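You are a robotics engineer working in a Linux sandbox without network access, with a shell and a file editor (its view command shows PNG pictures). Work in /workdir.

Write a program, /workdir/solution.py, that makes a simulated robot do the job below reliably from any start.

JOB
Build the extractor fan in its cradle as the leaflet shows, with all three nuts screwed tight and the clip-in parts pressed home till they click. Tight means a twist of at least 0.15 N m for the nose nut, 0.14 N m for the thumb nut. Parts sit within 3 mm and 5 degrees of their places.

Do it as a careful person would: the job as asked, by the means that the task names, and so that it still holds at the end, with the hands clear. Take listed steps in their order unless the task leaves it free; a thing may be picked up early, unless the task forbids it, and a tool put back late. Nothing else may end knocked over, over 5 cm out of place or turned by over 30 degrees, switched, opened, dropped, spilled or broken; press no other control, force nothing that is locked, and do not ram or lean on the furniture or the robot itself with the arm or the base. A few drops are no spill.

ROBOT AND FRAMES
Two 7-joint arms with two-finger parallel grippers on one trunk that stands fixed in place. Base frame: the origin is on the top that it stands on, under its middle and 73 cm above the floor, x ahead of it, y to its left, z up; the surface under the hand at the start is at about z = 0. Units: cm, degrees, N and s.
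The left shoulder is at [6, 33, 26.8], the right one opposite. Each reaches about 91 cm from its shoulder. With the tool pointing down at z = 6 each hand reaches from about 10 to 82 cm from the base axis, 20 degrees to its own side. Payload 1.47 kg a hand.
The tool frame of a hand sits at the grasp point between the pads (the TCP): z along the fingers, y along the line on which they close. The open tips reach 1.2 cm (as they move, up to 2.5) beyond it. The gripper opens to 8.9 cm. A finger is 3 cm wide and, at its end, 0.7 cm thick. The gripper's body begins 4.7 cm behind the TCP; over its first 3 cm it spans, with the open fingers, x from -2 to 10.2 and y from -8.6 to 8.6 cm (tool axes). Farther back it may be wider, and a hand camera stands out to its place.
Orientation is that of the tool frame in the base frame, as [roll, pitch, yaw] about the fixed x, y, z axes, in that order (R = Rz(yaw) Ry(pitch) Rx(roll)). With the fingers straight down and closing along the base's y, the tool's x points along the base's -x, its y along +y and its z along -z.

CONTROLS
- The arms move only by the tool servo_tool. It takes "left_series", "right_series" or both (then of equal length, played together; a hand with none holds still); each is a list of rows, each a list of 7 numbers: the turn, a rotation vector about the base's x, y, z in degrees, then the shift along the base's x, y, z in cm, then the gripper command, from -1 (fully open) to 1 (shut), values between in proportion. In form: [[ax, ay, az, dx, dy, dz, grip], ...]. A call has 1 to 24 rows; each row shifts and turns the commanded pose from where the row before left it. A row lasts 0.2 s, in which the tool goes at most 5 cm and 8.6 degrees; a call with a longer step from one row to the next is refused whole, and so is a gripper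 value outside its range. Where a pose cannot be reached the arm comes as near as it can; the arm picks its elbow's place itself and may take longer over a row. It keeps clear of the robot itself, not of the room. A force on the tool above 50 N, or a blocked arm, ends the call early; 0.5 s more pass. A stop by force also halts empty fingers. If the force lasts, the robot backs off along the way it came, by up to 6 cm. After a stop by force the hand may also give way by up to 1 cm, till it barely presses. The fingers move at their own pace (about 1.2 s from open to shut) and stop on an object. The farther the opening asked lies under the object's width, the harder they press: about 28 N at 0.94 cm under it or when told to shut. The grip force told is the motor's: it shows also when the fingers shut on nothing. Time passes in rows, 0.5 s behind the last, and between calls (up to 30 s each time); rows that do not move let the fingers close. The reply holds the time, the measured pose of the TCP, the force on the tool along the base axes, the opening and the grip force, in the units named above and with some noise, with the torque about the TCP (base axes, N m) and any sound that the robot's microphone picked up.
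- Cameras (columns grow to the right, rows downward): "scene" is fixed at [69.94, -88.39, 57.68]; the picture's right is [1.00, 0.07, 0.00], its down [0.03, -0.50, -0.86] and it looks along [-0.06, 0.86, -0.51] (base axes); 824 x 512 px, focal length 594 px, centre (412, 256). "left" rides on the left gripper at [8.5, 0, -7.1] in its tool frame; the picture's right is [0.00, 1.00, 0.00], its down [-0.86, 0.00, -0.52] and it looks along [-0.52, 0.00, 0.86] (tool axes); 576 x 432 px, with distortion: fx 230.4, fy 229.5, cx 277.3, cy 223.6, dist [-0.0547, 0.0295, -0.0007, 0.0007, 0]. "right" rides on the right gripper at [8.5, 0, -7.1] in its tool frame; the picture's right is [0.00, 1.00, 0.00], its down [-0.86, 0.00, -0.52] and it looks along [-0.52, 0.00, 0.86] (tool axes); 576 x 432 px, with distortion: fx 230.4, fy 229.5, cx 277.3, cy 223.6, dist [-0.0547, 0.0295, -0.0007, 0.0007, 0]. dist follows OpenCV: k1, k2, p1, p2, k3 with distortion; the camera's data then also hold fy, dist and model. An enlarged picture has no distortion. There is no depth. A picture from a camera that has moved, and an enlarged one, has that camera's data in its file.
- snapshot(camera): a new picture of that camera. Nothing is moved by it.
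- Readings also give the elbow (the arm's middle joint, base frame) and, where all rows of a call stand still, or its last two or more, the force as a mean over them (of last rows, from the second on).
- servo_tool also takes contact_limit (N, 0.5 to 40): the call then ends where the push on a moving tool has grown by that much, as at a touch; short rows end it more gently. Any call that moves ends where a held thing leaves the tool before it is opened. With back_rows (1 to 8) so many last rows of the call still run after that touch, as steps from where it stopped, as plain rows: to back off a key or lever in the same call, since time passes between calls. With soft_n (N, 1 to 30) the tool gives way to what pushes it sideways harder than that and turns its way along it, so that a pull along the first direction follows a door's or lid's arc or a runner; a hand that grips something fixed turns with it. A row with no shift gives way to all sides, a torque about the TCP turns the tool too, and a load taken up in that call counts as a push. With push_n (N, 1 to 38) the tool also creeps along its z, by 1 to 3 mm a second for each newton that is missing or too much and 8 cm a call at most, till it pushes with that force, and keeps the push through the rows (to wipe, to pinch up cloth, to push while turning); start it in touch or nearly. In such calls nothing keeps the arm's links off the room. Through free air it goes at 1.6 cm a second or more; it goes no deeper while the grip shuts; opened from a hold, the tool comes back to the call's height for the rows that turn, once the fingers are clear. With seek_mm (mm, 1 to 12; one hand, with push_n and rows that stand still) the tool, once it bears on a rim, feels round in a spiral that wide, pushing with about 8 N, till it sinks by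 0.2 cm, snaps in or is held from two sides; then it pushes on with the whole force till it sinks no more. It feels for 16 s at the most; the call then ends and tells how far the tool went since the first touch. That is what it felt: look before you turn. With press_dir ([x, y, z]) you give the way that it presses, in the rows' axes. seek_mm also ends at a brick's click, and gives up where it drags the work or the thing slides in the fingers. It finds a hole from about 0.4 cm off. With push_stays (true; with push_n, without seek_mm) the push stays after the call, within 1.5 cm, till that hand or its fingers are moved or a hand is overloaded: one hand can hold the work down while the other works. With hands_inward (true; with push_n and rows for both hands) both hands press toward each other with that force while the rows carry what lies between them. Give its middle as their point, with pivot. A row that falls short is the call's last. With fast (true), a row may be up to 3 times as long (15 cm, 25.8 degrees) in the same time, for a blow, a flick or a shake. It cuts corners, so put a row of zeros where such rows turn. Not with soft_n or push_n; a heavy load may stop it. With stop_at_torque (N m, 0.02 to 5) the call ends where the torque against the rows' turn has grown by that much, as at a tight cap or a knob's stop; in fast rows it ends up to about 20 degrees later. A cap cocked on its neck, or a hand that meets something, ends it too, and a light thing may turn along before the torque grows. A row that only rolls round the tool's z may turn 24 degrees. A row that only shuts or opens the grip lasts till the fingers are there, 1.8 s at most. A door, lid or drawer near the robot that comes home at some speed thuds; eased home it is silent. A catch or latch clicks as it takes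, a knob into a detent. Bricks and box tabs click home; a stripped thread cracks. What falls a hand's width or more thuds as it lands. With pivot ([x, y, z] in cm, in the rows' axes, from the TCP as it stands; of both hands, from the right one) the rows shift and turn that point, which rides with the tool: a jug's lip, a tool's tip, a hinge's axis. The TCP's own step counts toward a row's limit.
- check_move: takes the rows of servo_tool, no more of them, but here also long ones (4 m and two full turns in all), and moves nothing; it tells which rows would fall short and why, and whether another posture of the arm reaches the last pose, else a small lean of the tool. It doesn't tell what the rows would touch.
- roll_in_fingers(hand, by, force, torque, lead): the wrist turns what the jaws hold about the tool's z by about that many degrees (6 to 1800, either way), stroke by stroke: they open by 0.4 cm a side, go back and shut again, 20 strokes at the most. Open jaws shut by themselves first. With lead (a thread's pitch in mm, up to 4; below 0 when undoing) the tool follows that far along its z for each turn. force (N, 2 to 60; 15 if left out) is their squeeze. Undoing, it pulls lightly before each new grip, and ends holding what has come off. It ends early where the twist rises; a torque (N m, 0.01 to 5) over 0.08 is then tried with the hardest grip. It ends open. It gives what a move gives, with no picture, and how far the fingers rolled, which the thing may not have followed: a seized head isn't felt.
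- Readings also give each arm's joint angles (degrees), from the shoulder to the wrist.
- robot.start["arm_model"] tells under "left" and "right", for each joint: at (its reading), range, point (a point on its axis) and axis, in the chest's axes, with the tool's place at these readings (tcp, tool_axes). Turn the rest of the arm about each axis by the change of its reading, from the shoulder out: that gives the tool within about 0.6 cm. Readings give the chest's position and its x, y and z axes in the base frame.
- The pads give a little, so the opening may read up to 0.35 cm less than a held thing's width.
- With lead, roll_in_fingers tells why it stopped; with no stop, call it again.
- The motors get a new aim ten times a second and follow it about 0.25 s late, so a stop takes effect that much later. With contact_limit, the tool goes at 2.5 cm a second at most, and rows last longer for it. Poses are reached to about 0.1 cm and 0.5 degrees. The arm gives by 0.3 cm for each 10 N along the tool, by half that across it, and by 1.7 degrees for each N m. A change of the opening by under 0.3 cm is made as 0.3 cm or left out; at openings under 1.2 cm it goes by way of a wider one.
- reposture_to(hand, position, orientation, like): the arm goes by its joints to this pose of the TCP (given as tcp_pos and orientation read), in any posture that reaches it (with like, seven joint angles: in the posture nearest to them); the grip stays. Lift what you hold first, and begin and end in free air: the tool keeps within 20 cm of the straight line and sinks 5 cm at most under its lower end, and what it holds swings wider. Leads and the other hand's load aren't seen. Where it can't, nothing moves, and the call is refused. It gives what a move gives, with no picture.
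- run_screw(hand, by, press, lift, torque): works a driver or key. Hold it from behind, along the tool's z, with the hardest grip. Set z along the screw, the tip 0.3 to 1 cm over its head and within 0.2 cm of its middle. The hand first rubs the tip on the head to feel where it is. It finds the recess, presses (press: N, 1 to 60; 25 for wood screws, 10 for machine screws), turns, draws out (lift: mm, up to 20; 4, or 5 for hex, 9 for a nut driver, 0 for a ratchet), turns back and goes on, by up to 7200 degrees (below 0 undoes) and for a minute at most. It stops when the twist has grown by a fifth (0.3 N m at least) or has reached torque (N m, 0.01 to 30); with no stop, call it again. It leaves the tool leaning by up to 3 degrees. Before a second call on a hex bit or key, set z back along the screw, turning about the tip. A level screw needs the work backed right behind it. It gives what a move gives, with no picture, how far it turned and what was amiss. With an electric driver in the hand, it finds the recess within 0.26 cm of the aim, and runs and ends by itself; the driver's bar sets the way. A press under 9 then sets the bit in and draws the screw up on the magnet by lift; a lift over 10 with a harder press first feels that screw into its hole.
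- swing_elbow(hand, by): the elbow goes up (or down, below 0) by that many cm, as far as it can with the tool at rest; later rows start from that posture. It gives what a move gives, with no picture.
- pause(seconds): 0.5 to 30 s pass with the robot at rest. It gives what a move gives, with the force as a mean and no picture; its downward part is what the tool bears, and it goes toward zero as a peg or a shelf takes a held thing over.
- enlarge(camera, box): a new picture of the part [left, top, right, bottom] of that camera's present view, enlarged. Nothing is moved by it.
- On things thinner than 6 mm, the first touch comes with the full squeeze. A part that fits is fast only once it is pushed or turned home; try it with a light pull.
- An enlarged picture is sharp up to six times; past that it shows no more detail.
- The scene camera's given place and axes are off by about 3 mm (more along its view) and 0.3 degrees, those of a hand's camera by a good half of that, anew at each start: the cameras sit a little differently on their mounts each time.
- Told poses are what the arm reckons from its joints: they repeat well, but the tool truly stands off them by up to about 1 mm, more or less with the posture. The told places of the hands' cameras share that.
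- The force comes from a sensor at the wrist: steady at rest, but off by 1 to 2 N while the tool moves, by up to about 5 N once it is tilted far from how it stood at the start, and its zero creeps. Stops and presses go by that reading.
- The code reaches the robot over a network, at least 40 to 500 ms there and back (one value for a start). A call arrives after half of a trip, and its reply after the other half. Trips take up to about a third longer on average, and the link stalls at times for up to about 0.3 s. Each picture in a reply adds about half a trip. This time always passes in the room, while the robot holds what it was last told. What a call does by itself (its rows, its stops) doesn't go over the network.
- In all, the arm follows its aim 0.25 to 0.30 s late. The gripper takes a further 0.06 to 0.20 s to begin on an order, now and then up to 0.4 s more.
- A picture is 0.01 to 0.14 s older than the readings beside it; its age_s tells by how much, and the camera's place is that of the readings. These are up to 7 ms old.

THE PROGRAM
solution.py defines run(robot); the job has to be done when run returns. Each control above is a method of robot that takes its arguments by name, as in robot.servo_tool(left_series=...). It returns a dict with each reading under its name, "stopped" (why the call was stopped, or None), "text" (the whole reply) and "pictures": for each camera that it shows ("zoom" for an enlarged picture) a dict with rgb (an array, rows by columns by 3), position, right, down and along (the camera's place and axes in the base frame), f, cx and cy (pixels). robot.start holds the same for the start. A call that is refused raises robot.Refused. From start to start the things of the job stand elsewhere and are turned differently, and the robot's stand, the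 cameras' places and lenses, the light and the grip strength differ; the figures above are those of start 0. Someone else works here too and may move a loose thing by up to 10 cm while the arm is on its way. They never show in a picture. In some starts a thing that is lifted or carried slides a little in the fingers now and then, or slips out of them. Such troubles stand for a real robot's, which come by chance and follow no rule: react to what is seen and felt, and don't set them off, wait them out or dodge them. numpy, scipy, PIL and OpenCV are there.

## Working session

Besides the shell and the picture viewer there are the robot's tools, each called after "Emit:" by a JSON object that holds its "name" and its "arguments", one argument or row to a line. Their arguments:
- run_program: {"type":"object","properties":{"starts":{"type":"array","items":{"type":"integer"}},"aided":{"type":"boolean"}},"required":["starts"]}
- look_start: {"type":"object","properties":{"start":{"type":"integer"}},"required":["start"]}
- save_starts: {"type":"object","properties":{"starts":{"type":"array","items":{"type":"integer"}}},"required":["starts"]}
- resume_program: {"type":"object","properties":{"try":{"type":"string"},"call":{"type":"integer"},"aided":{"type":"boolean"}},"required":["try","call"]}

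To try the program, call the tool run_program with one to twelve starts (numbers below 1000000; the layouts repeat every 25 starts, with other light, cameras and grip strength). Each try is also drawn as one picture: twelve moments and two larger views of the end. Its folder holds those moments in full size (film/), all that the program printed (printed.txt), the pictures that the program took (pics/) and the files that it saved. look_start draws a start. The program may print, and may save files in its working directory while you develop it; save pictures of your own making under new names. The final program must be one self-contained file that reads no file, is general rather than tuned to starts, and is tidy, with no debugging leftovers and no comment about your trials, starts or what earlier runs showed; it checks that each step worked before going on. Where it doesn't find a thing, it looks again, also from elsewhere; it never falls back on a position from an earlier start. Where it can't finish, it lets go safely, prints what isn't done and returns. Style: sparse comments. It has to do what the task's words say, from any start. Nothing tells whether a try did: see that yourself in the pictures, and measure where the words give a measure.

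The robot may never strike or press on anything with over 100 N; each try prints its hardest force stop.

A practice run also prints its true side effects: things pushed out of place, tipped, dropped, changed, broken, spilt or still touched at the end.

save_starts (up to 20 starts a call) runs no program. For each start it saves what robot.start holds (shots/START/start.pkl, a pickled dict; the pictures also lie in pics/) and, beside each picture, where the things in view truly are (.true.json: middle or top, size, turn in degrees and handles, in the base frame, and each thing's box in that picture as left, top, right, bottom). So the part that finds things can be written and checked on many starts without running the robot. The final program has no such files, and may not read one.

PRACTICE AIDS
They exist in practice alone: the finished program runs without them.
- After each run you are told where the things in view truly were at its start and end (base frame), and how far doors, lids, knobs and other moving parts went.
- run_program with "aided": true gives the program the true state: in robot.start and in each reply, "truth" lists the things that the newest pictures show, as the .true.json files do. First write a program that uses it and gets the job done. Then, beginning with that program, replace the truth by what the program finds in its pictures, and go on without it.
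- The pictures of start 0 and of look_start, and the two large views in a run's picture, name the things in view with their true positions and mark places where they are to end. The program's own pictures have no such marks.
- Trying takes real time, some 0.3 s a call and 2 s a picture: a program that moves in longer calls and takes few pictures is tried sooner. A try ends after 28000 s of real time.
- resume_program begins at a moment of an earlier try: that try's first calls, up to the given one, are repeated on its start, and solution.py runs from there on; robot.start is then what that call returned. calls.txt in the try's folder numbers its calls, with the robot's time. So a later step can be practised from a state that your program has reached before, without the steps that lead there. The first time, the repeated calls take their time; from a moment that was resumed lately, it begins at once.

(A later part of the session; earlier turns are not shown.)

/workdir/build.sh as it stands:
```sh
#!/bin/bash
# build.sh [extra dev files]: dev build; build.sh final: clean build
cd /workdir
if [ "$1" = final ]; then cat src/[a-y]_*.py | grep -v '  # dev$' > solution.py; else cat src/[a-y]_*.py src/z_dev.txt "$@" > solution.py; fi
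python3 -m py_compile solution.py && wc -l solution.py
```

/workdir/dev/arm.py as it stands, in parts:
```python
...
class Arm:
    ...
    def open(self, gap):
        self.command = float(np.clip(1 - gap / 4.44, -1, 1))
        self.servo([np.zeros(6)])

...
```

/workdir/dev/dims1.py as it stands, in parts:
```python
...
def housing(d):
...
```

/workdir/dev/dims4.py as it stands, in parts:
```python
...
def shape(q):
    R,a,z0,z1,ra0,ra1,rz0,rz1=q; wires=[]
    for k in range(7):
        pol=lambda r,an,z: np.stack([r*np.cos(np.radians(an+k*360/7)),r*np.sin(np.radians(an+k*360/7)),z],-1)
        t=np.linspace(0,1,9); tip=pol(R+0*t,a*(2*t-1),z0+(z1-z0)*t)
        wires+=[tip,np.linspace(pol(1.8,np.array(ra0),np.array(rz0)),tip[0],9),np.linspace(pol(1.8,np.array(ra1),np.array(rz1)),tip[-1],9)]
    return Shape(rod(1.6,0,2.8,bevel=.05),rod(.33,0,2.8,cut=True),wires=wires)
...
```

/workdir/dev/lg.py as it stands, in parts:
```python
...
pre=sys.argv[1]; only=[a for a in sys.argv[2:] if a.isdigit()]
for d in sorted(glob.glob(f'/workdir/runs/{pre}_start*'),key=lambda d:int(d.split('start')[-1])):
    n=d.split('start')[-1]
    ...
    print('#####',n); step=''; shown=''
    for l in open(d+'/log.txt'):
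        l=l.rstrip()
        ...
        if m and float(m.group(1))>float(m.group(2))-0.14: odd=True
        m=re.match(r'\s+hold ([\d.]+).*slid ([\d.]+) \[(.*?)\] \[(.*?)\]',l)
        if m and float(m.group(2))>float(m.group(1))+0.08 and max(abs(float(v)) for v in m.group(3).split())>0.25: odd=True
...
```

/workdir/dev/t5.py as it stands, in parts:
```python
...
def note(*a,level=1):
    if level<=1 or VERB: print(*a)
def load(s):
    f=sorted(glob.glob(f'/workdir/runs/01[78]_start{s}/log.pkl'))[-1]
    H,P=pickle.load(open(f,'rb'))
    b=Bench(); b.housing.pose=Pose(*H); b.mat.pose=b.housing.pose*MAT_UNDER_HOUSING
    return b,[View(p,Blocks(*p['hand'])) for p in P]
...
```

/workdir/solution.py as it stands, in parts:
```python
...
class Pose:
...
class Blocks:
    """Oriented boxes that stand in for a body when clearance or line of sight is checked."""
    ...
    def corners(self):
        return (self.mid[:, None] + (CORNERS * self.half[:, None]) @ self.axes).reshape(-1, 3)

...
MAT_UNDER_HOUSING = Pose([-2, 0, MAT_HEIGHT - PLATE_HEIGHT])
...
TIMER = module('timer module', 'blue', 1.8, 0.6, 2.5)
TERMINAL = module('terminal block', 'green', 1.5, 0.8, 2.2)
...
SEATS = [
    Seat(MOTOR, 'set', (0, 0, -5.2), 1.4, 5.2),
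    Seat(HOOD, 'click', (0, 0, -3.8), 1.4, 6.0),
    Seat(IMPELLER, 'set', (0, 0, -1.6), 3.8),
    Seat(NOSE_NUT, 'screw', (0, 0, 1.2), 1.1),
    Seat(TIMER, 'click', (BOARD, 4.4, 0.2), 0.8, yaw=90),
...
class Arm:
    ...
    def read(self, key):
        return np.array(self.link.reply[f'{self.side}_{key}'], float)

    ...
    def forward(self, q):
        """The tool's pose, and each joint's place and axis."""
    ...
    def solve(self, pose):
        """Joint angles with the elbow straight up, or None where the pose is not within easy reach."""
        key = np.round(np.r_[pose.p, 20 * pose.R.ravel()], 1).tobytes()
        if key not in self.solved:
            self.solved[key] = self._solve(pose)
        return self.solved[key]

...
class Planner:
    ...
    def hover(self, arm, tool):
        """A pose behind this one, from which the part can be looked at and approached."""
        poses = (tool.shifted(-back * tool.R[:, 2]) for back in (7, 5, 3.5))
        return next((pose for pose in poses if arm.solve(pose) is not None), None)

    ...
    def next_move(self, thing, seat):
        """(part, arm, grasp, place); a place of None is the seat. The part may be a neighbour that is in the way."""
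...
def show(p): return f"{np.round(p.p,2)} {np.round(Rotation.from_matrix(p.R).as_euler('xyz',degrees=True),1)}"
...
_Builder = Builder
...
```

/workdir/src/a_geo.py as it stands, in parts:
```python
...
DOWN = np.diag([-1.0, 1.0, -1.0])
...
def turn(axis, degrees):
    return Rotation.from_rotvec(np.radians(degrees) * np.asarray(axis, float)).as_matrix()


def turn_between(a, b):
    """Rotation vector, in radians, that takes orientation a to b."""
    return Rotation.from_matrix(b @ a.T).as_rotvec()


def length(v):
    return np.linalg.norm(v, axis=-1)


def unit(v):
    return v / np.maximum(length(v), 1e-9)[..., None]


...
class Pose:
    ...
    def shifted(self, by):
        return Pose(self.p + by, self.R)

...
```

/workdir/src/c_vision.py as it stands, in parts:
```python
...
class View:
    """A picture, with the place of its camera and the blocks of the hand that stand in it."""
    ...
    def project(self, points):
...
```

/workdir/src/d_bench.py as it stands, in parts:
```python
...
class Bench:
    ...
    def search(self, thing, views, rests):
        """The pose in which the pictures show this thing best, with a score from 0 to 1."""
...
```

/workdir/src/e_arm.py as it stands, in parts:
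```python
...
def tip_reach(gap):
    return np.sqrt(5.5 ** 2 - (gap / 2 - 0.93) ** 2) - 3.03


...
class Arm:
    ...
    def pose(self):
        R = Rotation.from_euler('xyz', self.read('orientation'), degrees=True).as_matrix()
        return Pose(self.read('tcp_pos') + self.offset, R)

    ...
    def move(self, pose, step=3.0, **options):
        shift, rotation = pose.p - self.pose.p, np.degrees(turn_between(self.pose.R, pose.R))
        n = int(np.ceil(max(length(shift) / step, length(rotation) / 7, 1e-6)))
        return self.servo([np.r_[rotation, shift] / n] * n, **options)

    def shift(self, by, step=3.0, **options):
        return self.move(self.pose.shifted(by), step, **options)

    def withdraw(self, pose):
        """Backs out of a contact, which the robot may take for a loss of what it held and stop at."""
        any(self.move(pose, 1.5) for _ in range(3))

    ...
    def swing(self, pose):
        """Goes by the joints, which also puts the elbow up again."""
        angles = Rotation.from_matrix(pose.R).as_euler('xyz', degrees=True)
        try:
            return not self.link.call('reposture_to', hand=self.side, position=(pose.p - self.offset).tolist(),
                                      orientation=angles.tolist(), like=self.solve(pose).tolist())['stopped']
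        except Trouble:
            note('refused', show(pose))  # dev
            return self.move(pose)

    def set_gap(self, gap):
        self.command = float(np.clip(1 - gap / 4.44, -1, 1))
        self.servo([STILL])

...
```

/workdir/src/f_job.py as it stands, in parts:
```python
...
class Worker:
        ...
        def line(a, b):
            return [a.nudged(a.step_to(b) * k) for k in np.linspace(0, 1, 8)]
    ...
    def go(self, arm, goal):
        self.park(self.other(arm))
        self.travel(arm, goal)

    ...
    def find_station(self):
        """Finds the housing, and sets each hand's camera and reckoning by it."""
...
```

View /workdir/runs/024_start29/film.png

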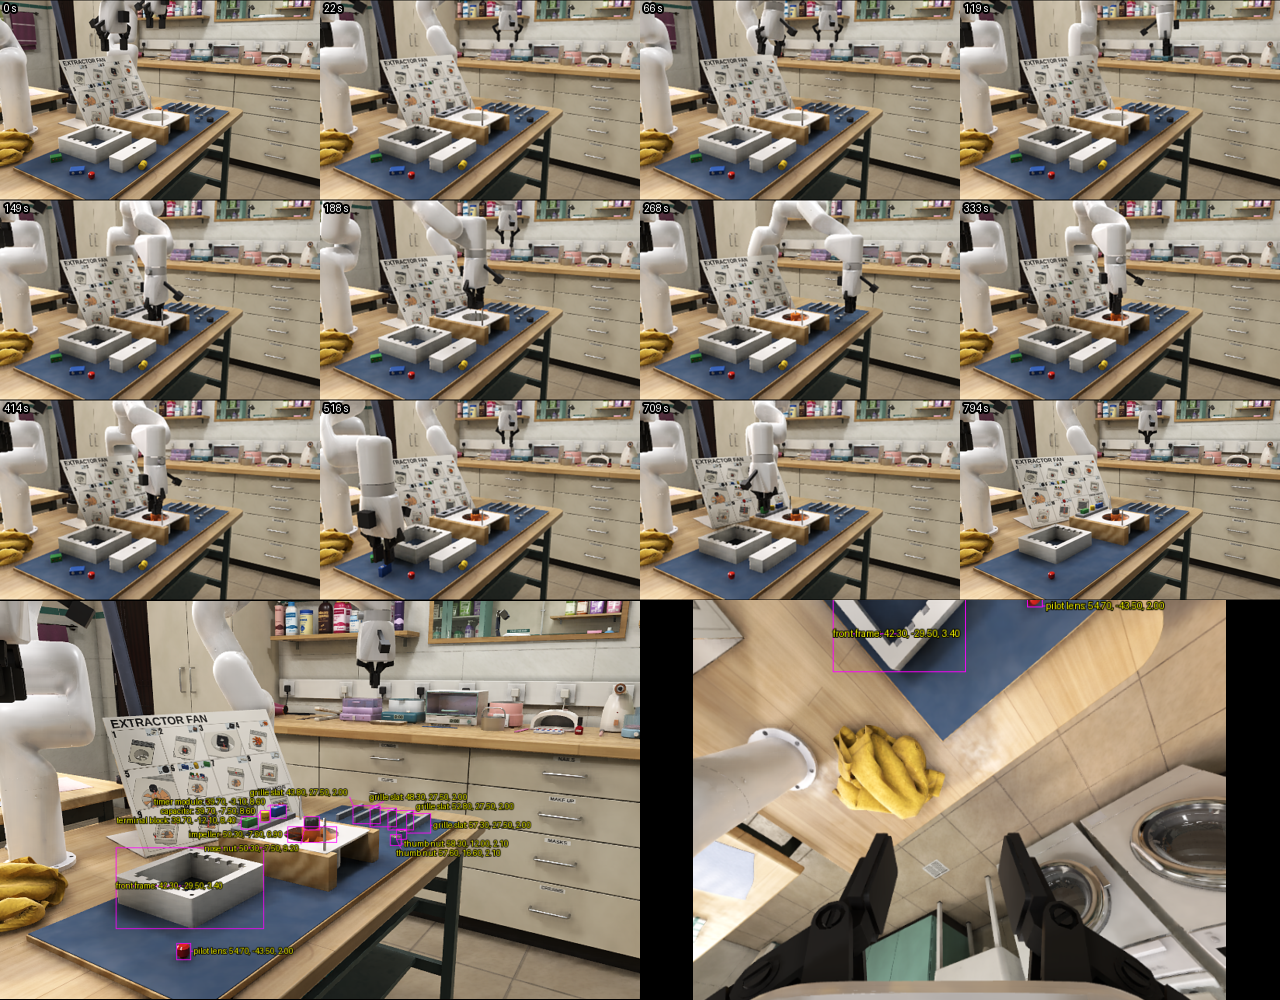

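```bash
cd /workdir && cat > dev/st.py <<'EOF'
"""st.py prefixes: insertion statistics"""
import sys,glob,re,collections
R=collections.defaultdict(list); ev=[]
for pre in sys.argv[1:]:
  for d in sorted(glob.glob(f'/workdir/runs/{pre}_start*')):
    n=d.split('start')[-1]; kind=None; seq=''; picks=0
    def flush():
        if kind and seq: R[kind].append(seq.strip() if re.fullmatch(r'\s*-?[\d.]+',seq) else f'[{n}:{seq}]')
    for l in open(d+'/log.txt'):
        m=re.match(r'== step \d+ (.*) call',l)
        if m: flush(); kind=m.group(1); seq=''
        m=re.match(r'\s+(lowered|firmer|sought) (-?[\d.]+)',l)
        if m: seq+={'lowered':' ','firmer':'f','sought':'s'}[m.group(1)]+m.group(2).replace('0.','.')
        if 'pressed' in l: seq+='P'
        if 'TROUBLE' in l: seq+='!'
        picks+='  took' in l
        m=re.match(r'\s+hold ([\d.]+).*slid ([\d.]+) \[(.*?)\] \[(.*?)\]',l)
        if m and float(m.group(2))>float(m.group(1))+0.08 and max(abs(float(v)) for v in m.group(3).split())>0.22: ev.append(f'{n} {kind} slid {m.group(1)}->{m.group(2)} [{m.group(3)}] [{m.group(4)}]')
        if 'thud' in l or 'crack' in l: ev.append(f'{n} {kind} {l.strip()}')
        if re.search(r'took .* 0.0 ',l): ev.append(f'{n} {kind} moved')
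    flush()
for k,v in R.items(): print(k+':',' '.join(v))
print('; '.join(sorted(ev,key=lambda e:int(e.split()[0]))))
EOF
python3 dev/st.py 023 024
```

```text
motor: -.03 .02 -.02 .01 -.02 [8: 1.24 .13] -.02 -.04 -.0 -.02 -.05 [30: 1.28 .07] -.05 -.0 [33: 1.27 .6] .01 [35: 1.34 .02] -.05
hood: [0: .1P] [1: 1.39f1.39 1.39f1.39s.12] .13 .09 [5: .16P] [8: .11P] [25: 1.28f.34P] [26: 1.39f1.39 1.42f1.44s.15P] [27: 1.42f1.43 1.41f1.42s.14] [28: 1.38f.36] .05 [30: 1.4f1.39 1.37f.42P] [31:! .08P] [32: .14P] .08 [34: .14P] .12 [36:! 1.41f1.41 1.42f1.43s.13]
impeller: -.0 .02 .01 [2:! -.0] -.01 -.0 .02 -.02 .04 -.0 .13 [30: 3.78 .0] 2.79 .02 [33: 3.82 .0] .08 .01 2.75
front frame: -.01 -.04 4.21 -.0 -.04 .05 .03 4.11 -.07 -.03
slat: .1 .11 .14 .45 [0:!! .11] .18 [1: .53P] .55 .17 [1:!!!!] .07 .09 .08 .12 [11:!!!!] .49 .49 .27 [2: .6f.58 .22] [2:!!!!] [5:! .03] .23 .07 [5:!!!!] [8: .77f.74 .19] .08 .08 .07 .13 [26: .57f-.04] .09 [26:! .65f.6 .69f.29PPPP! .23PPPP!! .79f.72 .64f.23PPPP! -.02PPPP!] .15 .5 [28: .55P] [28: .66f.23PPPP!!!!!!] .15 .07 .13 .13 .49 [35: .5P] .48 .1 [35: .58f.53P] .48
nose nut: .53 .58 .58 .56 .58 [30: 1.0 .77s.69] .58 .57 .56 .62 .58 [36: .85 1.21s.8 .7]
timer module: .6 [26: .79f.54] .64 .55 .58 .62 [31:! .57] [32: .72f.65P] [33: .67f.59] [34: .77f.6] [35:!!! .67f.6P] [36: .69f.61P]
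capacitor: [25:!!!!!!] [26:! .67f.55PPP! .64P] [27:!!!!!!] .66 [29: .66f.6] [30:!!!!!!] [31:!!!!!!] [32:!!!!!!] .62 [34:!!!!!!] .54 [36:!!!!!!]
terminal block: [26:!!!!! .68f.68 .22] [28: .74f.74 .2] [29: .71f.71 .25P] .13 .12
wiring cover: [26: .19P] [28: 1.01f.95 1.02f1.01s.14] [29:!!!!!!] .12 [35: .96f.13]
thumb nut: .45 .44 .46 .53 .47 [33: 1.16 .48] [35: 1.03 1.32s.6] .47
pilot lens: [26: .43f.43 .36f.36s-.07] [28: .36f.32 .14] [33: .36f.35 .13P] [35: .41f.41 .07]
2 motor slid 0.69->0.91 [-0.17 -0.04  0.39] [-0.   0.3 -0.4]; 2 impeller moved; 5 slat moved; 8 front frame slid 0.52->0.93 [-0.03  0.06  0.59] [ 0.2 -0.2  0.3]; 26 capacitor slid 0.73->0.91 [ 0.    0.1  -0.28] [-1.  -3.7  0. ]; 26 terminal block ['heard: thud']; 26 slat moved; 27 capacitor moved; 29 hood slid 0.69->0.88 [ 0.01 -0.03  0.34] [ 0.2 -0.3  0.2]; 29 wiring cover ['heard: thud']; 29 wiring cover ['heard: thud, thud']; 31 hood moved; 32 capacitor slid 0.2->0.43 [-0.03  0.   -0.23] [-0.1 18.6 -0.4]; 36 hood moved
```

```bash
cd /workdir && sed -n '/== step 5/,/== step 7/p' runs/024_start26/log.txt | cut -c1-130 | grep -v '^  top\|^  base\|^  down' | head -100
```

```text
== step 5 capacitor call 382 t=623
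  confirm capacitor 0.84 [ 37.43 -17.9    2.13] [90.  -0.1 94.6] [-0.01 -0.25  0.04]
t=633 capacitor right slack 0.6 lean 0 -> [49.53 10.6   2.1 ] [ 90.    0.1 -85.4]
  confirm capacitor 0.93 [ 39.89 -17.61   2.1 ] [ 90.    0.1 -86.1] [-0.03  0.09 -0.03]
  took capacitor right 1.77 1.8
  hold 0.8 [0.04 0.19 0.  ] [-0.   0.1  0.1] | slid 0.89 [-0.    0.22  0.05] [-0.1  0.2 -0.3]
  confirm capacitor 0.93 [49.51 10.69  2.1 ] [ 90.   -0.1 -85.4] [-0.01  0.09 -0.  ]
t=664 capacitor right slack 0.6 lean 35 -> [53.28  9.5   1.2 ] [ 0.   0.  64.7]
  confirm capacitor 0.9 [49.58 10.83  2.1 ] [ 90.   -0.1 -85.4] [ 0.07  0.13 -0.  ]
  took capacitor right 1.77 1.8
refused [51.15 10.5  12.  ] [180.  -55.1 -25.3]
  hold 0.92 [0.13 0.04 0.  ] [-0.2  0.  -0.4] | slid 0.84 [-0.11  0.04  0.29] [-0.7 -0.2 -0.4]
  confirm capacitor 0.12 [53.19  8.27  9.93] [ 27.  -36.2  14.5] [ 0.03 -0.07  0.  ]
TROUBLE the capacitor is not where it was
found capacitor 0.8 [53.05  7.48  2.09] [90. -0. 82.]
  confirm capacitor 0.89 [53.07  7.44  2.1 ] [90.  -0.  83.1] [ 0.02 -0.05  0.01]
t=720 capacitor left slack 0.6 lean 0 -> [52.04  9.65  2.1 ] [90.  -0.  83.1]
  confirm capacitor 0.89 [53.03  7.42  2.1 ] [90. -0. 82.] [-0.04 -0.02  0.  ]
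  took capacitor left 2.48 2.5
  hold 0.85 [-0.05 -0.1   0.  ] [ 0.   0.  -0.1] | slid 0.83 [-0.   -0.1  -0.04] [ 0.1  0.7 -0.1]
  confirm capacitor 0.81 [52.06  9.47  2.09] [90.  -0.  83.7] [ 0.01 -0.13 -0.01]
t=744 capacitor left slack 0.6 lean 35 -> [42.28  5.49  1.2 ] [  0.    0.  -36.3]
  confirm capacitor 0.6 [51.66  9.53  2.1 ] [90.  -0.  83.1] [-0.4   0.06  0.  ]
  took capacitor left 1.77 1.8
  hold 0.84 [ 0.07  0.12 -0.  ] [ 0.  -0.   0.1] | slid 0.87 [ 0.11  0.12 -0.05] [ 0.  -0.2  0.1]
  confirm capacitor 0.91 [42.44  5.62  1.19] [ -0.    0.  -36.3] [ 0.11  0.12 -0.  ]
t=770 capacitor left slack 0.6 lean 0 -> None
  confirm capacitor 0.93 [42.33  5.55  1.19] [ -0.    0.  -36.3] [-0.11 -0.07  0.  ]
  took capacitor left 1.79 1.8
  hold 0.89 [-0.1  -0.07 -0.  ] [0.1 0.  0. ] | slid 0.83 [-0.   -0.07 -0.1 ] [-0.2 -0.1  0. ]
  lowered 0.67 of 0.8 [0.04 0.01]
  pushed 10 [44.71 -7.6  11.4 ] [-0.6 -0.2  1.2]
  firmer 0.55 [0.02 0.  ]
  pushed 26 [44.86 -7.74 10.98] [ 0.1 -2.1  0.5]
  verify 0.69 [ 0.    0.   -0.26] [-0.9 -0.3 -0. ]
  pressed [ 0.05 -0.07  0.37] [-0.9  0.   2.2] stopped in row 22 (left hand): the force on the tool changed by as much as was aske
  verify 0.66 [ 0.01  0.   -0.38] [-0.6  0.2 -0. ]
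  pressed [ 0.1  -0.08  0.34] [-16.4  15.3  42.5] None
  verify 0.62 [ 0.01 -0.   -0.28] [ 0.3  0.7 -0. ]
    stopped: servo_tool stopped in row 24 (left hand): the force on the tool passed its limit at 51 N (the readings are from after
  pressed [ 0.05 -0.13  0.38] [-1.2 -0.4  2.5] stopped in row 24 (left hand): the force on the tool passed its limit at 51 N (the 
TROUBLE the capacitor has not clicked
t=848 capacitor right slack 0.6 lean 0 -> None
  confirm capacitor 0.63 [44.71 -7.4   7.33] [ -4.6   4.  -89.8] [0.05 0.07 0.01]
  took capacitor right 1.79 1.8
  hold 0.73 [-0.27  0.11 -0.  ] [-0.1 -0.1  0. ] | slid 0.91 [ 0.    0.1  -0.28] [-1.  -3.7  0. ]
  lowered 0.64 of 0.8 [-0.05 -0.04]
  pushed 26 [44.45 -7.63 10.93] [ 0.4 -0.7  0.8]
  verify 0.84 [-0.01  0.    0.18] [0.7 0.6 0. ]
    ['heard: snap']
  pressed [0.12 0.12 0.17] [-0.1 -0.9  1.2] stopped in row 23 (right hand): the force on the tool changed by as much as was asked;
  verify 0.69 [-0.   -0.   -0.36] [ 0.5 -1.8 -0. ]
== step 6 terminal block call 547 t=899
  confirm terminal block 0.78 [ 40.91 -44.31   2.03] [ 90.   -0.  108.4] [0.03 0.01 0.04]
t=904 terminal block right slack 0.6 lean 0 -> [ 44.53 -44.43   2.  ] [ 90.   -0.  -11.6]
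  confirm terminal block 0.93 [ 42.94 -43.6    1.99] [ 90.  -0. -72.] [-0.06  0.02 -0.04]
  took terminal block right 2.21 2.2
  hold 0.64 [-0.12  0.05 -0.  ] [ 0.   0.1 -0. ] | slid 0.87 [-0.    0.18 -0.12] [1.  2.6 0.1]
  confirm terminal block 0.9 [ 44.61 -44.56   1.99] [ 90.    0.  -11.7] [ 0.08 -0.09 -0.  ]
t=925 terminal block right slack 0.6 lean 35 -> [ 50.31 -45.5    1.2 ] [  0.    0.  168.3]
  confirm terminal block 0.91 [ 44.56 -44.44   1.99] [ 90.   -0.  -11.8] [-0.05  0.13 -0.  ]
  took terminal block right 2.99 3.0
refused [ 49.81 -47.92  12.  ] [180.  -55.   78.3]
    stopped: servo_tool stopped in row 24 (right hand): the arm was blocked (upper arm on something outside); the commanded pose i
TROUBLE the right arm was stopped on its way
    stopped: servo_tool stopped in row 2 (right hand): the arm was blocked (upper arm on something outside); the commanded pose is
TROUBLE the right arm was stopped on its way
    stopped: servo_tool stopped in row 2 (right hand): the arm was blocked (upper arm on something outside); the commanded pose is
TROUBLE the right arm was stopped on its way
    stopped: servo_tool stopped in row 2 (right hand): the arm was blocked (upper arm on something outside); the commanded pose is
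TROUBLE the right arm was stopped on its way
refused [ 53.58 -47.96  28.  ] [180.  -55.   96.3]
  hold 0.86 [-0.04  0.09 -0.  ] [-0.  -0.2  0.1] | slid 0.89 [-0.17  0.06  0.18] [ 0.1 -1.2  0. ]
    stopped: servo_tool stopped in row 3 (right hand): the arm was blocked (upper arm on something outside); the commanded pose is
    ['heard: thud']
  confirm terminal block 0.32 [ 49.79 -45.72  13.14] [  11.2   14.7 -174.3] [-0.04 -0.23  0.  ]
TROUBLE the terminal block is not where it was
found terminal block 0.85 [ 43.84 -46.59   1.99] [ 90.   -0.  164.3]
  confirm terminal block 0.88 [ 43.87 -46.64   2.01] [ 90.    0.  164.8] [ 0.02 -0.06  0.03]
t=971 terminal block right slack 0.6 lean 0 -> [ 44.53 -44.73   2.  ] [90.  -0.  44.8]
  confirm terminal block 0.92 [ 43.84 -46.65   1.99] [ 90.   -0.  164.7] [-0.03 -0.   -0.02]
  took terminal block right 2.21 2.2
  hold 0.87 [-0.03  0.06  0.  ] [0.  0.2 0.1] | slid 0.92 [-0.    0.07 -0.03] [-0.2  1.5  0.3]
  confirm terminal block 0.93 [ 44.56 -44.82   1.99] [90.  -0.  44.9] [ 0.01 -0.04 -0.  ]
t=993 terminal block right slack 0.6 lean 35 -> [ 52.31 -45.5    1.2 ] [  0.    0.  134.9]
  confirm terminal block 0.85 [ 44.49 -44.87   1.99] [90.  -0.  44.5] [-0.07 -0.05  0.  ]
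  took terminal block right 2.99 3.0
  hold 0.9 [0.01 0.09 0.  ] [-0.   0.2  0. ] | slid 0.89 [ 0.03  0.09 -0.03] [-0.1  0.4  0. ]
  confirm terminal block 0.91 [ 52.39 -45.56   1.19] [ -0.    0.  134.6] [ 0.02 -0.04 -0.  ]
t=1019 terminal block right slack 0.6 lean 0 -> None
  confirm terminal block 0.93 [ 52.29 -45.53   1.19] [  0.   -0.  134.1] [-0.09  0.02  0.  ]
  took terminal block right 1.61 1.6
  hold 0.82 [-0.09  0.04  0.  ] [ 0.  -0.  -0.1] | slid 0.78 [-0.    0.05 -0.08] [ 0.5 -0.1 -0.1]
  lowered 0.68 of 0.8 [ 0.05 -0.1 ]
  pushed 10 [ 44.76 -12.14  11.51] [ 0.  -0.4  0.6]
  firmer 0.68 [ 0.05 -0.1 ]
  hold 0.85 [0.03 0.06 0.  ] [ 0.2  0.  -0.3] | slid 0.81 [-0.    0.05  0.18] [0.9 3.8 0. ]
  lowered 0.22 of 0.8 [-0.02  0.02]
    ['heard: snap']
  pushed 26 [ 44.61 -12.06  10.81] [-0.6 -0.5 -1. ]
```

```bash
cd /workdir && sed -n '/== step 4/,/== step 5/p' runs/024_start35/log.txt | cut -c1-130 | grep -v '^  base\|^  down' | head -30;  sed -n '/== step 4/,/== step 5/p' runs/024_start31/log.txt | cut -c1-130 | grep -B6 -A2 TROUBLE | head -30
```

```text
== step 4 timer module call 268 t=436
  confirm timer module 0.93 [ 34.33 -46.04   1.82] [ 90.   -0.  111.8] [-0.   -0.03  0.01]
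  top -2
t=446 timer module right slack 0.6 lean 0 -> [ 56.05 -49.53   1.8 ] [ 90.   -0.  -38.2]
  confirm timer module 0.91 [ 36.68 -45.11   1.8 ] [ 90.   -0.  -68.5] [ 0.03 -0.01 -0.02]
  top 0
  took timer module right 2.5 2.5
  hold 0.8 [-0.   -0.07  0.  ] [-0.   0.1  0.4] | slid 0.86 [ 0.   -0.08 -0.02] [0.1 1.1 0.5]
  confirm timer module 0.94 [ 56.07 -49.58   1.8 ] [ 90.   -0.  -37.8] [ 0.03 -0.06  0.  ]
  top 0
t=469 timer module right slack 0.6 lean 55 -> [ 55.28 -50.51   1.2 ] [  0.    0.  -97.8]
  confirm timer module 0.89 [ 56.12 -49.51   1.8 ] [ 90.    0.  -37.7] [0.05 0.08 0.  ]
  top 0
  took timer module right 3.59 3.6
    stopped: servo_tool stopped in row 2 (right hand): the arm was blocked (upper arm on something outside); the commanded pose is
TROUBLE the right arm was stopped on its way
    stopped: servo_tool stopped in row 3 (right hand): the arm was blocked (upper arm on something outside); the commanded pose is
TROUBLE the right arm was stopped on its way
    stopped: servo_tool stopped in row 3 (right hand): the arm was blocked (upper arm on something outside); the commanded pose is
TROUBLE the right arm was stopped on its way
  hold 0.9 [-0.16  0.01 -0.  ] [-0.   0.2  0.1] | slid 0.9 [-0.08  0.02 -0.09] [ 0.2 -0.1  0.2]
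    stopped: servo_tool stopped in row 5 (right hand): the arm was blocked (upper arm on something outside); the commanded pose is
    stopped: servo_tool stopped in row 2 (right hand): the arm was blocked (upper arm on something outside); the commanded pose is
    stopped: servo_tool stopped in row 2 (right hand): the arm was blocked (upper arm on something outside); the commanded pose is
    stopped: servo_tool stopped in row 2 (right hand): the arm was blocked (upper arm on something outside); the commanded pose is
  confirm timer module 0.88 [ 55.72 -50.51   1.2 ] [   0.    -0.  -135.4] [ 0.25  0.04 -0.  ]
  top 0
t=505 timer module right slack 0.6 lean 0 -> None
  confirm timer module 0.91 [ 55.77 -50.61   1.2 ] [  -0.    0. -137.] [ 0.06 -0.1   0.  ]
  top 1
  hold 0.83 [-0.01 -0.1   0.  ] [ 0.1  0.1 -0.1] | slid 0.77 [-0.   -0.11  0.04] [-0.2 -2.   0.1]
  down [ 0.08 -0.01  0.01]
  confirm timer module 0.94 [54.47 10.5   1.79] [ 90.    0.  -92.7] [-0.06  0.03 -0.  ]
  top 1
t=493 timer module right slack 0.6 lean 55 -> [48.21 11.53  1.2 ] [ 0.   0.  57.3]
    stopped: servo_tool stopped in row 2 (right hand): the arm was blocked; the commanded pose is now the measured one
TROUBLE the right arm was stopped on its way
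t=503 timer module right slack 0.6 lean 55 -> [48.21 11.53  1.2 ] [ 0.   0.  57.3]
  confirm timer module 0.94 [54.57 10.56  1.79] [ 90.   -0.  -92.8] [ 0.09  0.07 -0.  ]
```

```bash
cd /workdir && cat > dev/off.py <<'EOF'
import os; os.makedirs('/tmp/w',exist_ok=True); os.chdir('/tmp/w')
exec(open('/workdir/solution.py').read())
def from_ck(path):
    state=pickle.load(open('/workdir/runs/'+path,'rb'))
    class Fake: start=state['start']
    b=_Builder(Fake())
    b.bench.housing.pose = Pose(*state['housing']); b.bench.mat.pose = b.bench.housing.pose * MAT_UNDER_HOUSING
    b.bench.clutter = Blocks(*state['clutter'])
    for t, (p, loose, top) in zip(b.bench.things, state['things']): t.pose, t.loose, t.top_known = p and Pose(*p), loose, top
    for a, (o, s, c) in zip(b.arms, state['arms']): a.offset, a.skew, a.command = o, Pose(*s), c
    b.planner = Planner(b.bench, b.arms); b.todo = SEATS[state['n']:]
    return b
def rpy(p,e): return Pose(p,Rotation.from_euler('xyz',e,degrees=True).as_matrix())
def thing_of(b,kind): return next(t for t in b.bench.things if t.kind is kind and t.loose)
def pic(run,n,b=None,arm=None):
    import json; from PIL import Image
    d=json.load(open(f'/workdir/runs/{run}/pics/{n:03d}_zoom.json')); d['rgb']=np.array(Image.open(f'/workdir/runs/{run}/pics/{n:03d}_zoom.png').convert('RGB'))
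    return d
EOF
cat > /tmp/a.py <<'EOF'
exec(open('/workdir/dev/off.py').read())
b=from_ck('024_start35/ck04.pkl'); print(b.link.robot.start['arm_model']['right']['range']); print(b.bench.clutter.corners[:8])
t=thing_of(b,TIMER); t.pose=rpy([56.07,-49.58,1.8],[90,0,-37.8])
th,arm,g,place=b.planner.next_move(t,SEATS[4]); print(show(place))
for P in (t.pose*g.hold, b.planner.hover(arm,t.pose*g.hold), place*g.hold): q=arm.solve(P); print(show(P),q,arm.forward(q)[1][3])
b=from_ck('024_start26/ck06.pkl'); print(b.bench.clutter.corners[:8])
t=thing_of(b,TERMINAL); t.pose=rpy([44.61,-44.56,1.99],[90,0,-11.7])
th,arm,g,place=b.planner.next_move(t,SEATS[6]); print(show(place))
for P in (t.pose*g.hold, place*g.hold, rpy([49.81,-47.92,12],[180,-55,78.3])): q=arm.solve(P); print(show(P),q,arm.forward(q)[1][3])
print(arm.solve(rpy([51.15,10.5,12],[180,-55.1,-25.3])))
print(pic('024_start26',11).keys() if os.path.exists('/workdir/runs/024_start26/pics/011_zoom.json') else os.listdir('/workdir/runs/024_start26/pics')[:8])
EOF
python3 /tmp/a.py; cat $(ls runs/024_start26/pics/*zoom.json | head -1)
```

```text
[[-175.0, 175.0], [-116.0, 118.0], [-175.0, 175.0], [-3.0, 181.0], [-175.0, 175.0], [-95.0, 178.0], [-175.0, 175.0]]
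[[ 25.08 -28.55  -4.93]
 [  4.79 -29.61  21.08]
 [ 22.83  14.39  -4.93]
 [  2.54  13.33  21.08]
 [ 31.69 -28.2    0.25]
 [ 11.4  -29.27  26.25]
 [ 29.44  14.74   0.25]
 [  9.15  13.67  26.25]]
[ 55.28 -50.51   1.2 ] [  0.    0.  -97.8]
[ 54.22 -51.97   4.26] [180.  -55.   52.2] [ -40.55   33.42    0.    114.6    67.62   62.24 -143.29] [ 21.6  -46.33  48.36]
[ 50.7  -56.5    8.28] [180.  -55.   52.2] [ -47.97   28.92    0.    114.06   60.24   68.21 -140.33] [ 18.57 -46.93  49.9 ]
[ 57.72 -50.84   4.23] [180.   35.   -7.8] [-16.65  60.84   0.    54.62  -5.13  99.17  -8.09] [ 32.97 -41.05  36.49]
[[ 23.98 -27.47  -4.93]
 [  3.78 -25.35  21.07]
 [ 28.48  15.29  -4.93]
 [  8.27  17.41  21.07]
 [ 30.57 -28.17   0.24]
 [ 10.36 -26.04  26.25]
 [ 35.06  14.6    0.24]
 [ 14.86  16.72  26.25]]
[ 50.31 -45.5    1.2 ] [  0.    0.  168.3]
[ 44.03 -47.34   4.47] [ 180.    35.  -101.7] [-35.17  18.     0.   129.82  39.88  55.13  36.54] [ 17.48 -41.1   53.05]
[ 49.8  -47.94   4.03] [180.  -55.   78.3] [ -39.6    36.45    0.    108.86   48.44   75.31 -148.67] [ 22.66 -46.8   47.26]
[ 49.81 -47.92  12.  ] [180.  -55.   78.3] [ -40.27   26.67    0.    109.91   46.66   81.52 -142.39] [ 19.61 -44.54  50.63]
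[ 59.82  37.4    0.    94.71 -65.2   64.19 124.81]
dict_keys(['position', 'right', 'down', 'along', 'f', 'cx', 'cy', 'age_s', 'rgb'])
{"position": [45.99, -14.95, 35.18], "right": [-0.7072, 0.707, 0.0042], "down": [0.6063, 0.6032, 0.5182], "along": [0.3639, 0.369, -0.8552], "f": 455.9, "cx": 285.0, "cy": 356.3, "age_s": 0.05}
```

```bash
cd /workdir
cat > dev/e12.py <<'EOF'
def run(robot):
    b=_Builder(robot); b.find_station(); H=b.bench.housing.pose
    for arm in b.arms:
        arm.set_gap(0)
        for spot in ([-10.6,1.8,1],[6.5,0,0]):
            tool=Pose(H(spot)+tip_reach(0)*Z, turn(Z,arm.sign*130)@DOWN)
            if arm.solve(tool) is None: continue
            b.go(arm,tool.shifted(3*Z)); inward=unit((arm.shoulder-tool.p)*[1,1,0])
            for slant in (0,0.25,0.5):
                arm.move(tool.shifted(0.4*Z)); arm.shift(-0.8*Z,0.1,contact_limit=2); p=arm.pose
                arm.shift(1.6*(slant*inward-Z),0.12); f=arm.read('ft_force'); d=arm.pose.p-p.p
                note(arm.side,spot,slant,'F in/z',round(f@inward,1),round(f[2],1),'across',round(f@np.cross(Z,inward),1),'drift in/z',round(d@inward,2),round(d[2],2),'tilt',round(np.degrees(length(turn_between(p.R,arm.pose.R))),1))
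                arm.withdraw(tool.shifted(0.8*Z))
    arm=b.arms[1]; arm.set_gap(3)
    for lean,p in ((0,[55,-45,16]),(-55,[52,-48,14]),(35,[52,-45,16])):
        for yaw in range(0,360,12):
            P=Pose(p,turn(Z,yaw)@turn(Y,-lean)@DOWN); q=arm.solve(P)
            if q is None or (abs(q[6])<100 and yaw%60): continue
            try: b.go(arm,P)
            except Trouble as t: note(t); continue
            q0=arm.read('joint angles'); out=[]
            for k in (1,-1,1):
                ok=arm.shift(3*k*Z,0.25); out.append(round(float(arm.read('joint angles')[2])))
                if not ok or abs(out[-1])>30: break
            note(lean,yaw,np.round(q0),out,arm.read('elbow'))
EOF
sed -i "s/note('refused', show(pose))/note('refused', show(pose), sys.exc_info()[1])/" src/e_arm.py; ./build.sh dev/e12.py
```

```text
1696 solution.py
```

Emit:
{"name": "run_program", "arguments": {
  "starts": [3]
}}

```text
start 3: the program ran to its end; ended at 515 s after 212 calls; force stops 0; side effects: none; picture: runs/025_start3/film.png
truly, at the start (base frame, cm): fan motor middle [68.5, 18.8, 4.9], turned -8.0 degrees; impeller middle [41.9, 14.1, 2.6], turned -16.0 degrees; front frame middle [47.6, -26.8, 3.4], turned 88.0 degrees; motor hood middle [54.8, 16.0, 2.2], turned 90.0 degrees; nose nut middle [68.7, 26.5, 2.2], turned -161.0 degrees; terminal block middle [42.5, -44.0, 2.0], turned 153.0 degrees; capacitor middle [35.2, -37.4, 0.9], turned 170.0 degrees; timer module middle [29.2, -34.8, 0.6], turned -113.0 degrees; wiring cover middle [62.3, -29.5, 3.0], turned 90.0 degrees; pilot lens middle [68.8, -31.3, 2.0], turned 142.0 degrees; thumb nut middle [63.3, 12.0, 2.1], turned 90.0 degrees; thumb nut middle [63.3, 17.2, 2.1], turned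 90.0 degrees; grille slat middle [62.3, 27.5, 2.0], turned 90.0 degrees; grille slat middle [57.8, 27.5, 2.0], turned 90.0 degrees; grille slat middle [53.3, 27.5, 2.0], turned 90.0 degrees; grille slat middle [48.8, 27.5, 2.0], turned 90.0 degrees
truly, at the end (base frame, cm): fan motor middle [68.5, 18.8, 4.9], turned -8.0 degrees; impeller middle [41.9, 14.1, 2.6], turned -16.0 degrees; front frame middle [47.6, -26.8, 3.4], turned 88.0 degrees; motor hood middle [54.8, 16.0, 2.2], turned 90.0 degrees; nose nut middle [68.7, 26.5, 2.2], turned -161.0 degrees; terminal block middle [42.5, -44.0, 2.0], turned 153.0 degrees; capacitor middle [35.2, -37.4, 0.9], turned 170.0 degrees; timer module middle [29.2, -34.8, 0.6], turned -113.0 degrees; wiring cover middle [62.3, -29.5, 3.0], turned 90.0 degrees; pilot lens middle [68.8, -31.3, 2.0], turned 142.0 degrees; thumb nut middle [63.3, 12.0, 2.1], turned 90.0 degrees; thumb nut middle [63.3, 17.2, 2.1], turned 90.0 degrees; grille slat middle [62.3, 27.5, 2.0], turned 90.0 degrees; grille slat middle [57.8, 27.5, 2.0], turned 90.0 degrees; grille slat middle [53.3, 27.5, 2.0], turned 90.0 degrees; grille slat middle [48.8, 27.5, 2.0], turned 90.0 degrees
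```

```bash
cd /workdir; cut -c1-260 runs/025_start3/log.txt
```

```text
left [-10.6, 1.8, 1] 0 F in/z 13.8 26.4 across -0.6 drift in/z -0.03 0.0 tilt 0.0
left [-10.6, 1.8, 1] 0.25 F in/z 3.8 22.2 across -0.1 drift in/z 0.04 -0.01 tilt 0.4
left [-10.6, 1.8, 1] 0.5 F in/z -3.2 21.0 across -0.4 drift in/z 0.13 -0.01 tilt 0.7
left [6.5, 0, 0] 0 F in/z 9.6 20.0 across -0.2 drift in/z -0.04 -0.01 tilt 0.2
left [6.5, 0, 0] 0.25 F in/z 2.8 17.7 across 0.7 drift in/z 0.09 0.02 tilt 0.2
left [6.5, 0, 0] 0.5 F in/z -5.3 16.6 across 1.0 drift in/z 0.02 -0.03 tilt 0.7
right [-10.6, 1.8, 1] 0 F in/z 16.6 31.6 across -0.3 drift in/z -0.01 -0.01 tilt 0.1
right [-10.6, 1.8, 1] 0.25 F in/z 7.7 27.1 across -0.2 drift in/z 0.04 -0.04 tilt 0.2
right [-10.6, 1.8, 1] 0.5 F in/z -1.3 24.8 across -0.3 drift in/z 0.1 0.0 tilt 0.7
right [6.5, 0, 0] 0 F in/z 13.1 24.8 across 0.4 drift in/z -0.08 -0.04 tilt 0.4
right [6.5, 0, 0] 0.25 F in/z 4.9 21.2 across 0.3 drift in/z 0.09 -0.02 tilt 0.5
right [6.5, 0, 0] 0.5 F in/z -3.2 19.6 across 0.4 drift in/z 0.16 0.01 tilt 0.8
0 24 [-13.  11.  -0. 115.  -0.  54. 143.] [-1, -1, -1] [ 15.3  -35.21  55.  ]
0 36 [-13.  11.  -0. 115.  -0.  54. 131.] [0, 0, -1] [ 15.4  -35.2   54.99]
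0 48 [-14.  11.   0. 115.   0.  54. 118.] [0, 0, 0] [ 15.4  -35.32  55.  ]
0 60 [-14.  11.   0. 115.   0.  54. 106.] [0, 0, 0] [ 15.39 -35.31  55.03]
0 120 [-17.  11.   4. 115.  -1.  54.  47.] [4, 4, 4] [ 15.2 -35.5  55. ]
0 180 [-16.  11.   2. 115.  -0.  54. -14.] [2, 2, 2] [ 15.3  -35.42  54.99]
0 240 [-15.  11.   1. 115.  -0.  54. -74.] [1, 1, 1] [ 15.29 -35.4   55.01]
0 276 [ -17.   11.    4.  115.   -1.   54. -109.] [4, 4, 4] [ 15.42 -35.6   54.91]
0 288 [ -18.   11.    5.  115.   -1.   54. -121.] [5, 4, 5] [ 15.21 -35.51  55.  ]
0 300 [ -19.   11.    5.  115.   -1.   54. -133.] [5, 5, 5] [ 15.19 -35.6   54.98]
0 312 [ -20.   11.    6.  115.   -1.   54. -145.] [6, 6, 6] [ 15.3  -35.71  54.98]
-55 36 [ -1.  43.  -1.  79. -31. 104. 147.] [-2, -2, -2] [ 29.09 -33.3   45.6 ]
-55 48 [ -0.  37.   1.  90. -38.  96. 144.] [1, 0, 0] [ 26.69 -32.71  48.1 ]
-55 60 [  2.  31.   1. 100. -44.  88. 140.] [1, 1, 0] [ 24.3 -32.2  50.3]
-55 72 [  0.  24.   4. 110. -52.  80. 138.] [3, 3, 3] [ 21.4  -32.39  52.31]
-55 84 [  1.  18.   3. 120. -60.  71. 137.] [3, 3, 3] [ 18.51 -32.48  53.8 ]
-55 96 [  0.  12.   2. 129. -69.  62. 134.] [2, 2, 2] [ 15.5  -32.69  55.  ]
-55 108 [ -1.   7.   1. 136. -80.  52. 134.] [1, 1, 1] [ 12.68 -32.99  55.81]
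-55 120 [ -3.   2.  -2. 142. -94.  42. 134.] [-2, -2, -2] [ 10.18 -33.41  56.29]
-55 204 [ -18.    3.  -14.  142.   94.   43. -135.] [-14, -14, -14] [  9.6  -35.42  56.31]
-55 216 [ -36.    7.    0.  136.   80.   52. -134.] [0, 0, -1] [ 11.38 -36.92  55.82]
-55 228 [ -36.   12.   -2.  129.   69.   61. -135.] [-2, -2, -2] [ 13.41 -38.69  55.1 ]
-55 240 [ -37.   18.   -3.  120.   59.   71. -136.] [-3, -3, -3] [ 15.92 -40.8   53.77]
-55 252 [ -38.   24.   -2.  111.   52.   80. -138.] [-2, -2, -2] [ 18.1  -42.6   52.29]
-55 264 [ -38.   30.   -1.  100.   44.   88. -140.] [-1, -1, -1] [ 20.3  -44.31  50.28]
-55 276 [ -37.   37.    1.   90.   37.   96. -143.] [1, 1, 2] [ 22.39 -45.7   48.11]
-55 288 [ -36.   43.    3.   79.   30.  104. -146.] [4, 4, 4] [ 24.6  -46.62  45.61]
35 60 [-25.   6.  -3. 126.  44.  56.  64.] [-3, -3, -4] [ 12.19 -36.2   55.71]
35 120 [-25.  28.   0.  92.  19.  90.  30.] [0, 0, 0] [ 21.9  -40.3   50.89]
35 180 [-11.  34.   0.  81.  -6.  99. -10.] [0, 0, 0] [ 25.91 -36.8   48.59]
35 240 [ -2.  18.   1. 108. -31.  75. -47.] [1, 1, 1] [ 18.91 -33.19  53.59]
35 300 [ -6.  -3.  -1. 139. -56.  34. -82.] [-1, -1, -1] [  8.   -33.3   56.51]
```

```bash
cd /workdir && cat > /tmp/a.py <<'EOF'
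exec(open('/workdir/dev/off.py').read())
ims=[]
for run in ('024_start35','024_start26','024_start29','024_start25'):
    b=from_ck(run+'/ck00.pkl'); v=View(b.link.robot.start['pictures']['scene']); im=v.image.astype(np.uint8)[:,:,::-1].copy()
    im=cv2.resize(im,None,fx=2,fy=2,interpolation=cv2.INTER_CUBIC)
    c=b.bench.clutter.corners[4:8]; uv=(v.project(c)*2+.5).astype(int)
    for i,j in ((0,1),(1,3),(3,2),(2,0)): cv2.line(im,tuple(uv[i]),tuple(uv[j]),(0,0,255),1)
    for arm in b.arms:
        for p in arm.forward(arm.read('joint angles'))[1]: cv2.circle(im,tuple((v.project(p)*2).astype(int)),4,(255,0,0),-1)
    m=uv.mean(0).astype(int); x0=int(np.clip(m[0]-400,0,im.shape[1]-800)); y0=int(np.clip(m[1]-380,0,im.shape[0]-560))
    ims.append(im[y0:y0+560,x0:x0+800])
cv2.imwrite('/tmp/m.png',np.vstack([np.hstack(ims[:2]),np.hstack(ims[2:])]))
print(b.arms[1].forward(np.zeros(7))[1], b.arms[0].forward(np.zeros(7))[1])
EOF
python3 /tmp/a.py
```

```text
[[  5.99 -33.02  26.81]
 [  5.99 -33.02  26.81]
 [  6.   -33.02  56.11]
 [ 11.24 -33.02  56.12]
 [  3.49 -33.02  90.37]
 [  3.49 -33.02  90.37]
 [ -4.11 -33.02 100.07]] [[  5.99  32.98  26.81]
 [  5.99  32.98  26.81]
 [  5.99  32.98  56.11]
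 [ 11.24  32.98  56.11]
 [  3.5   32.98  90.36]
 [  3.5   32.98  90.36]
 [ -4.11  32.98 100.05]]
```

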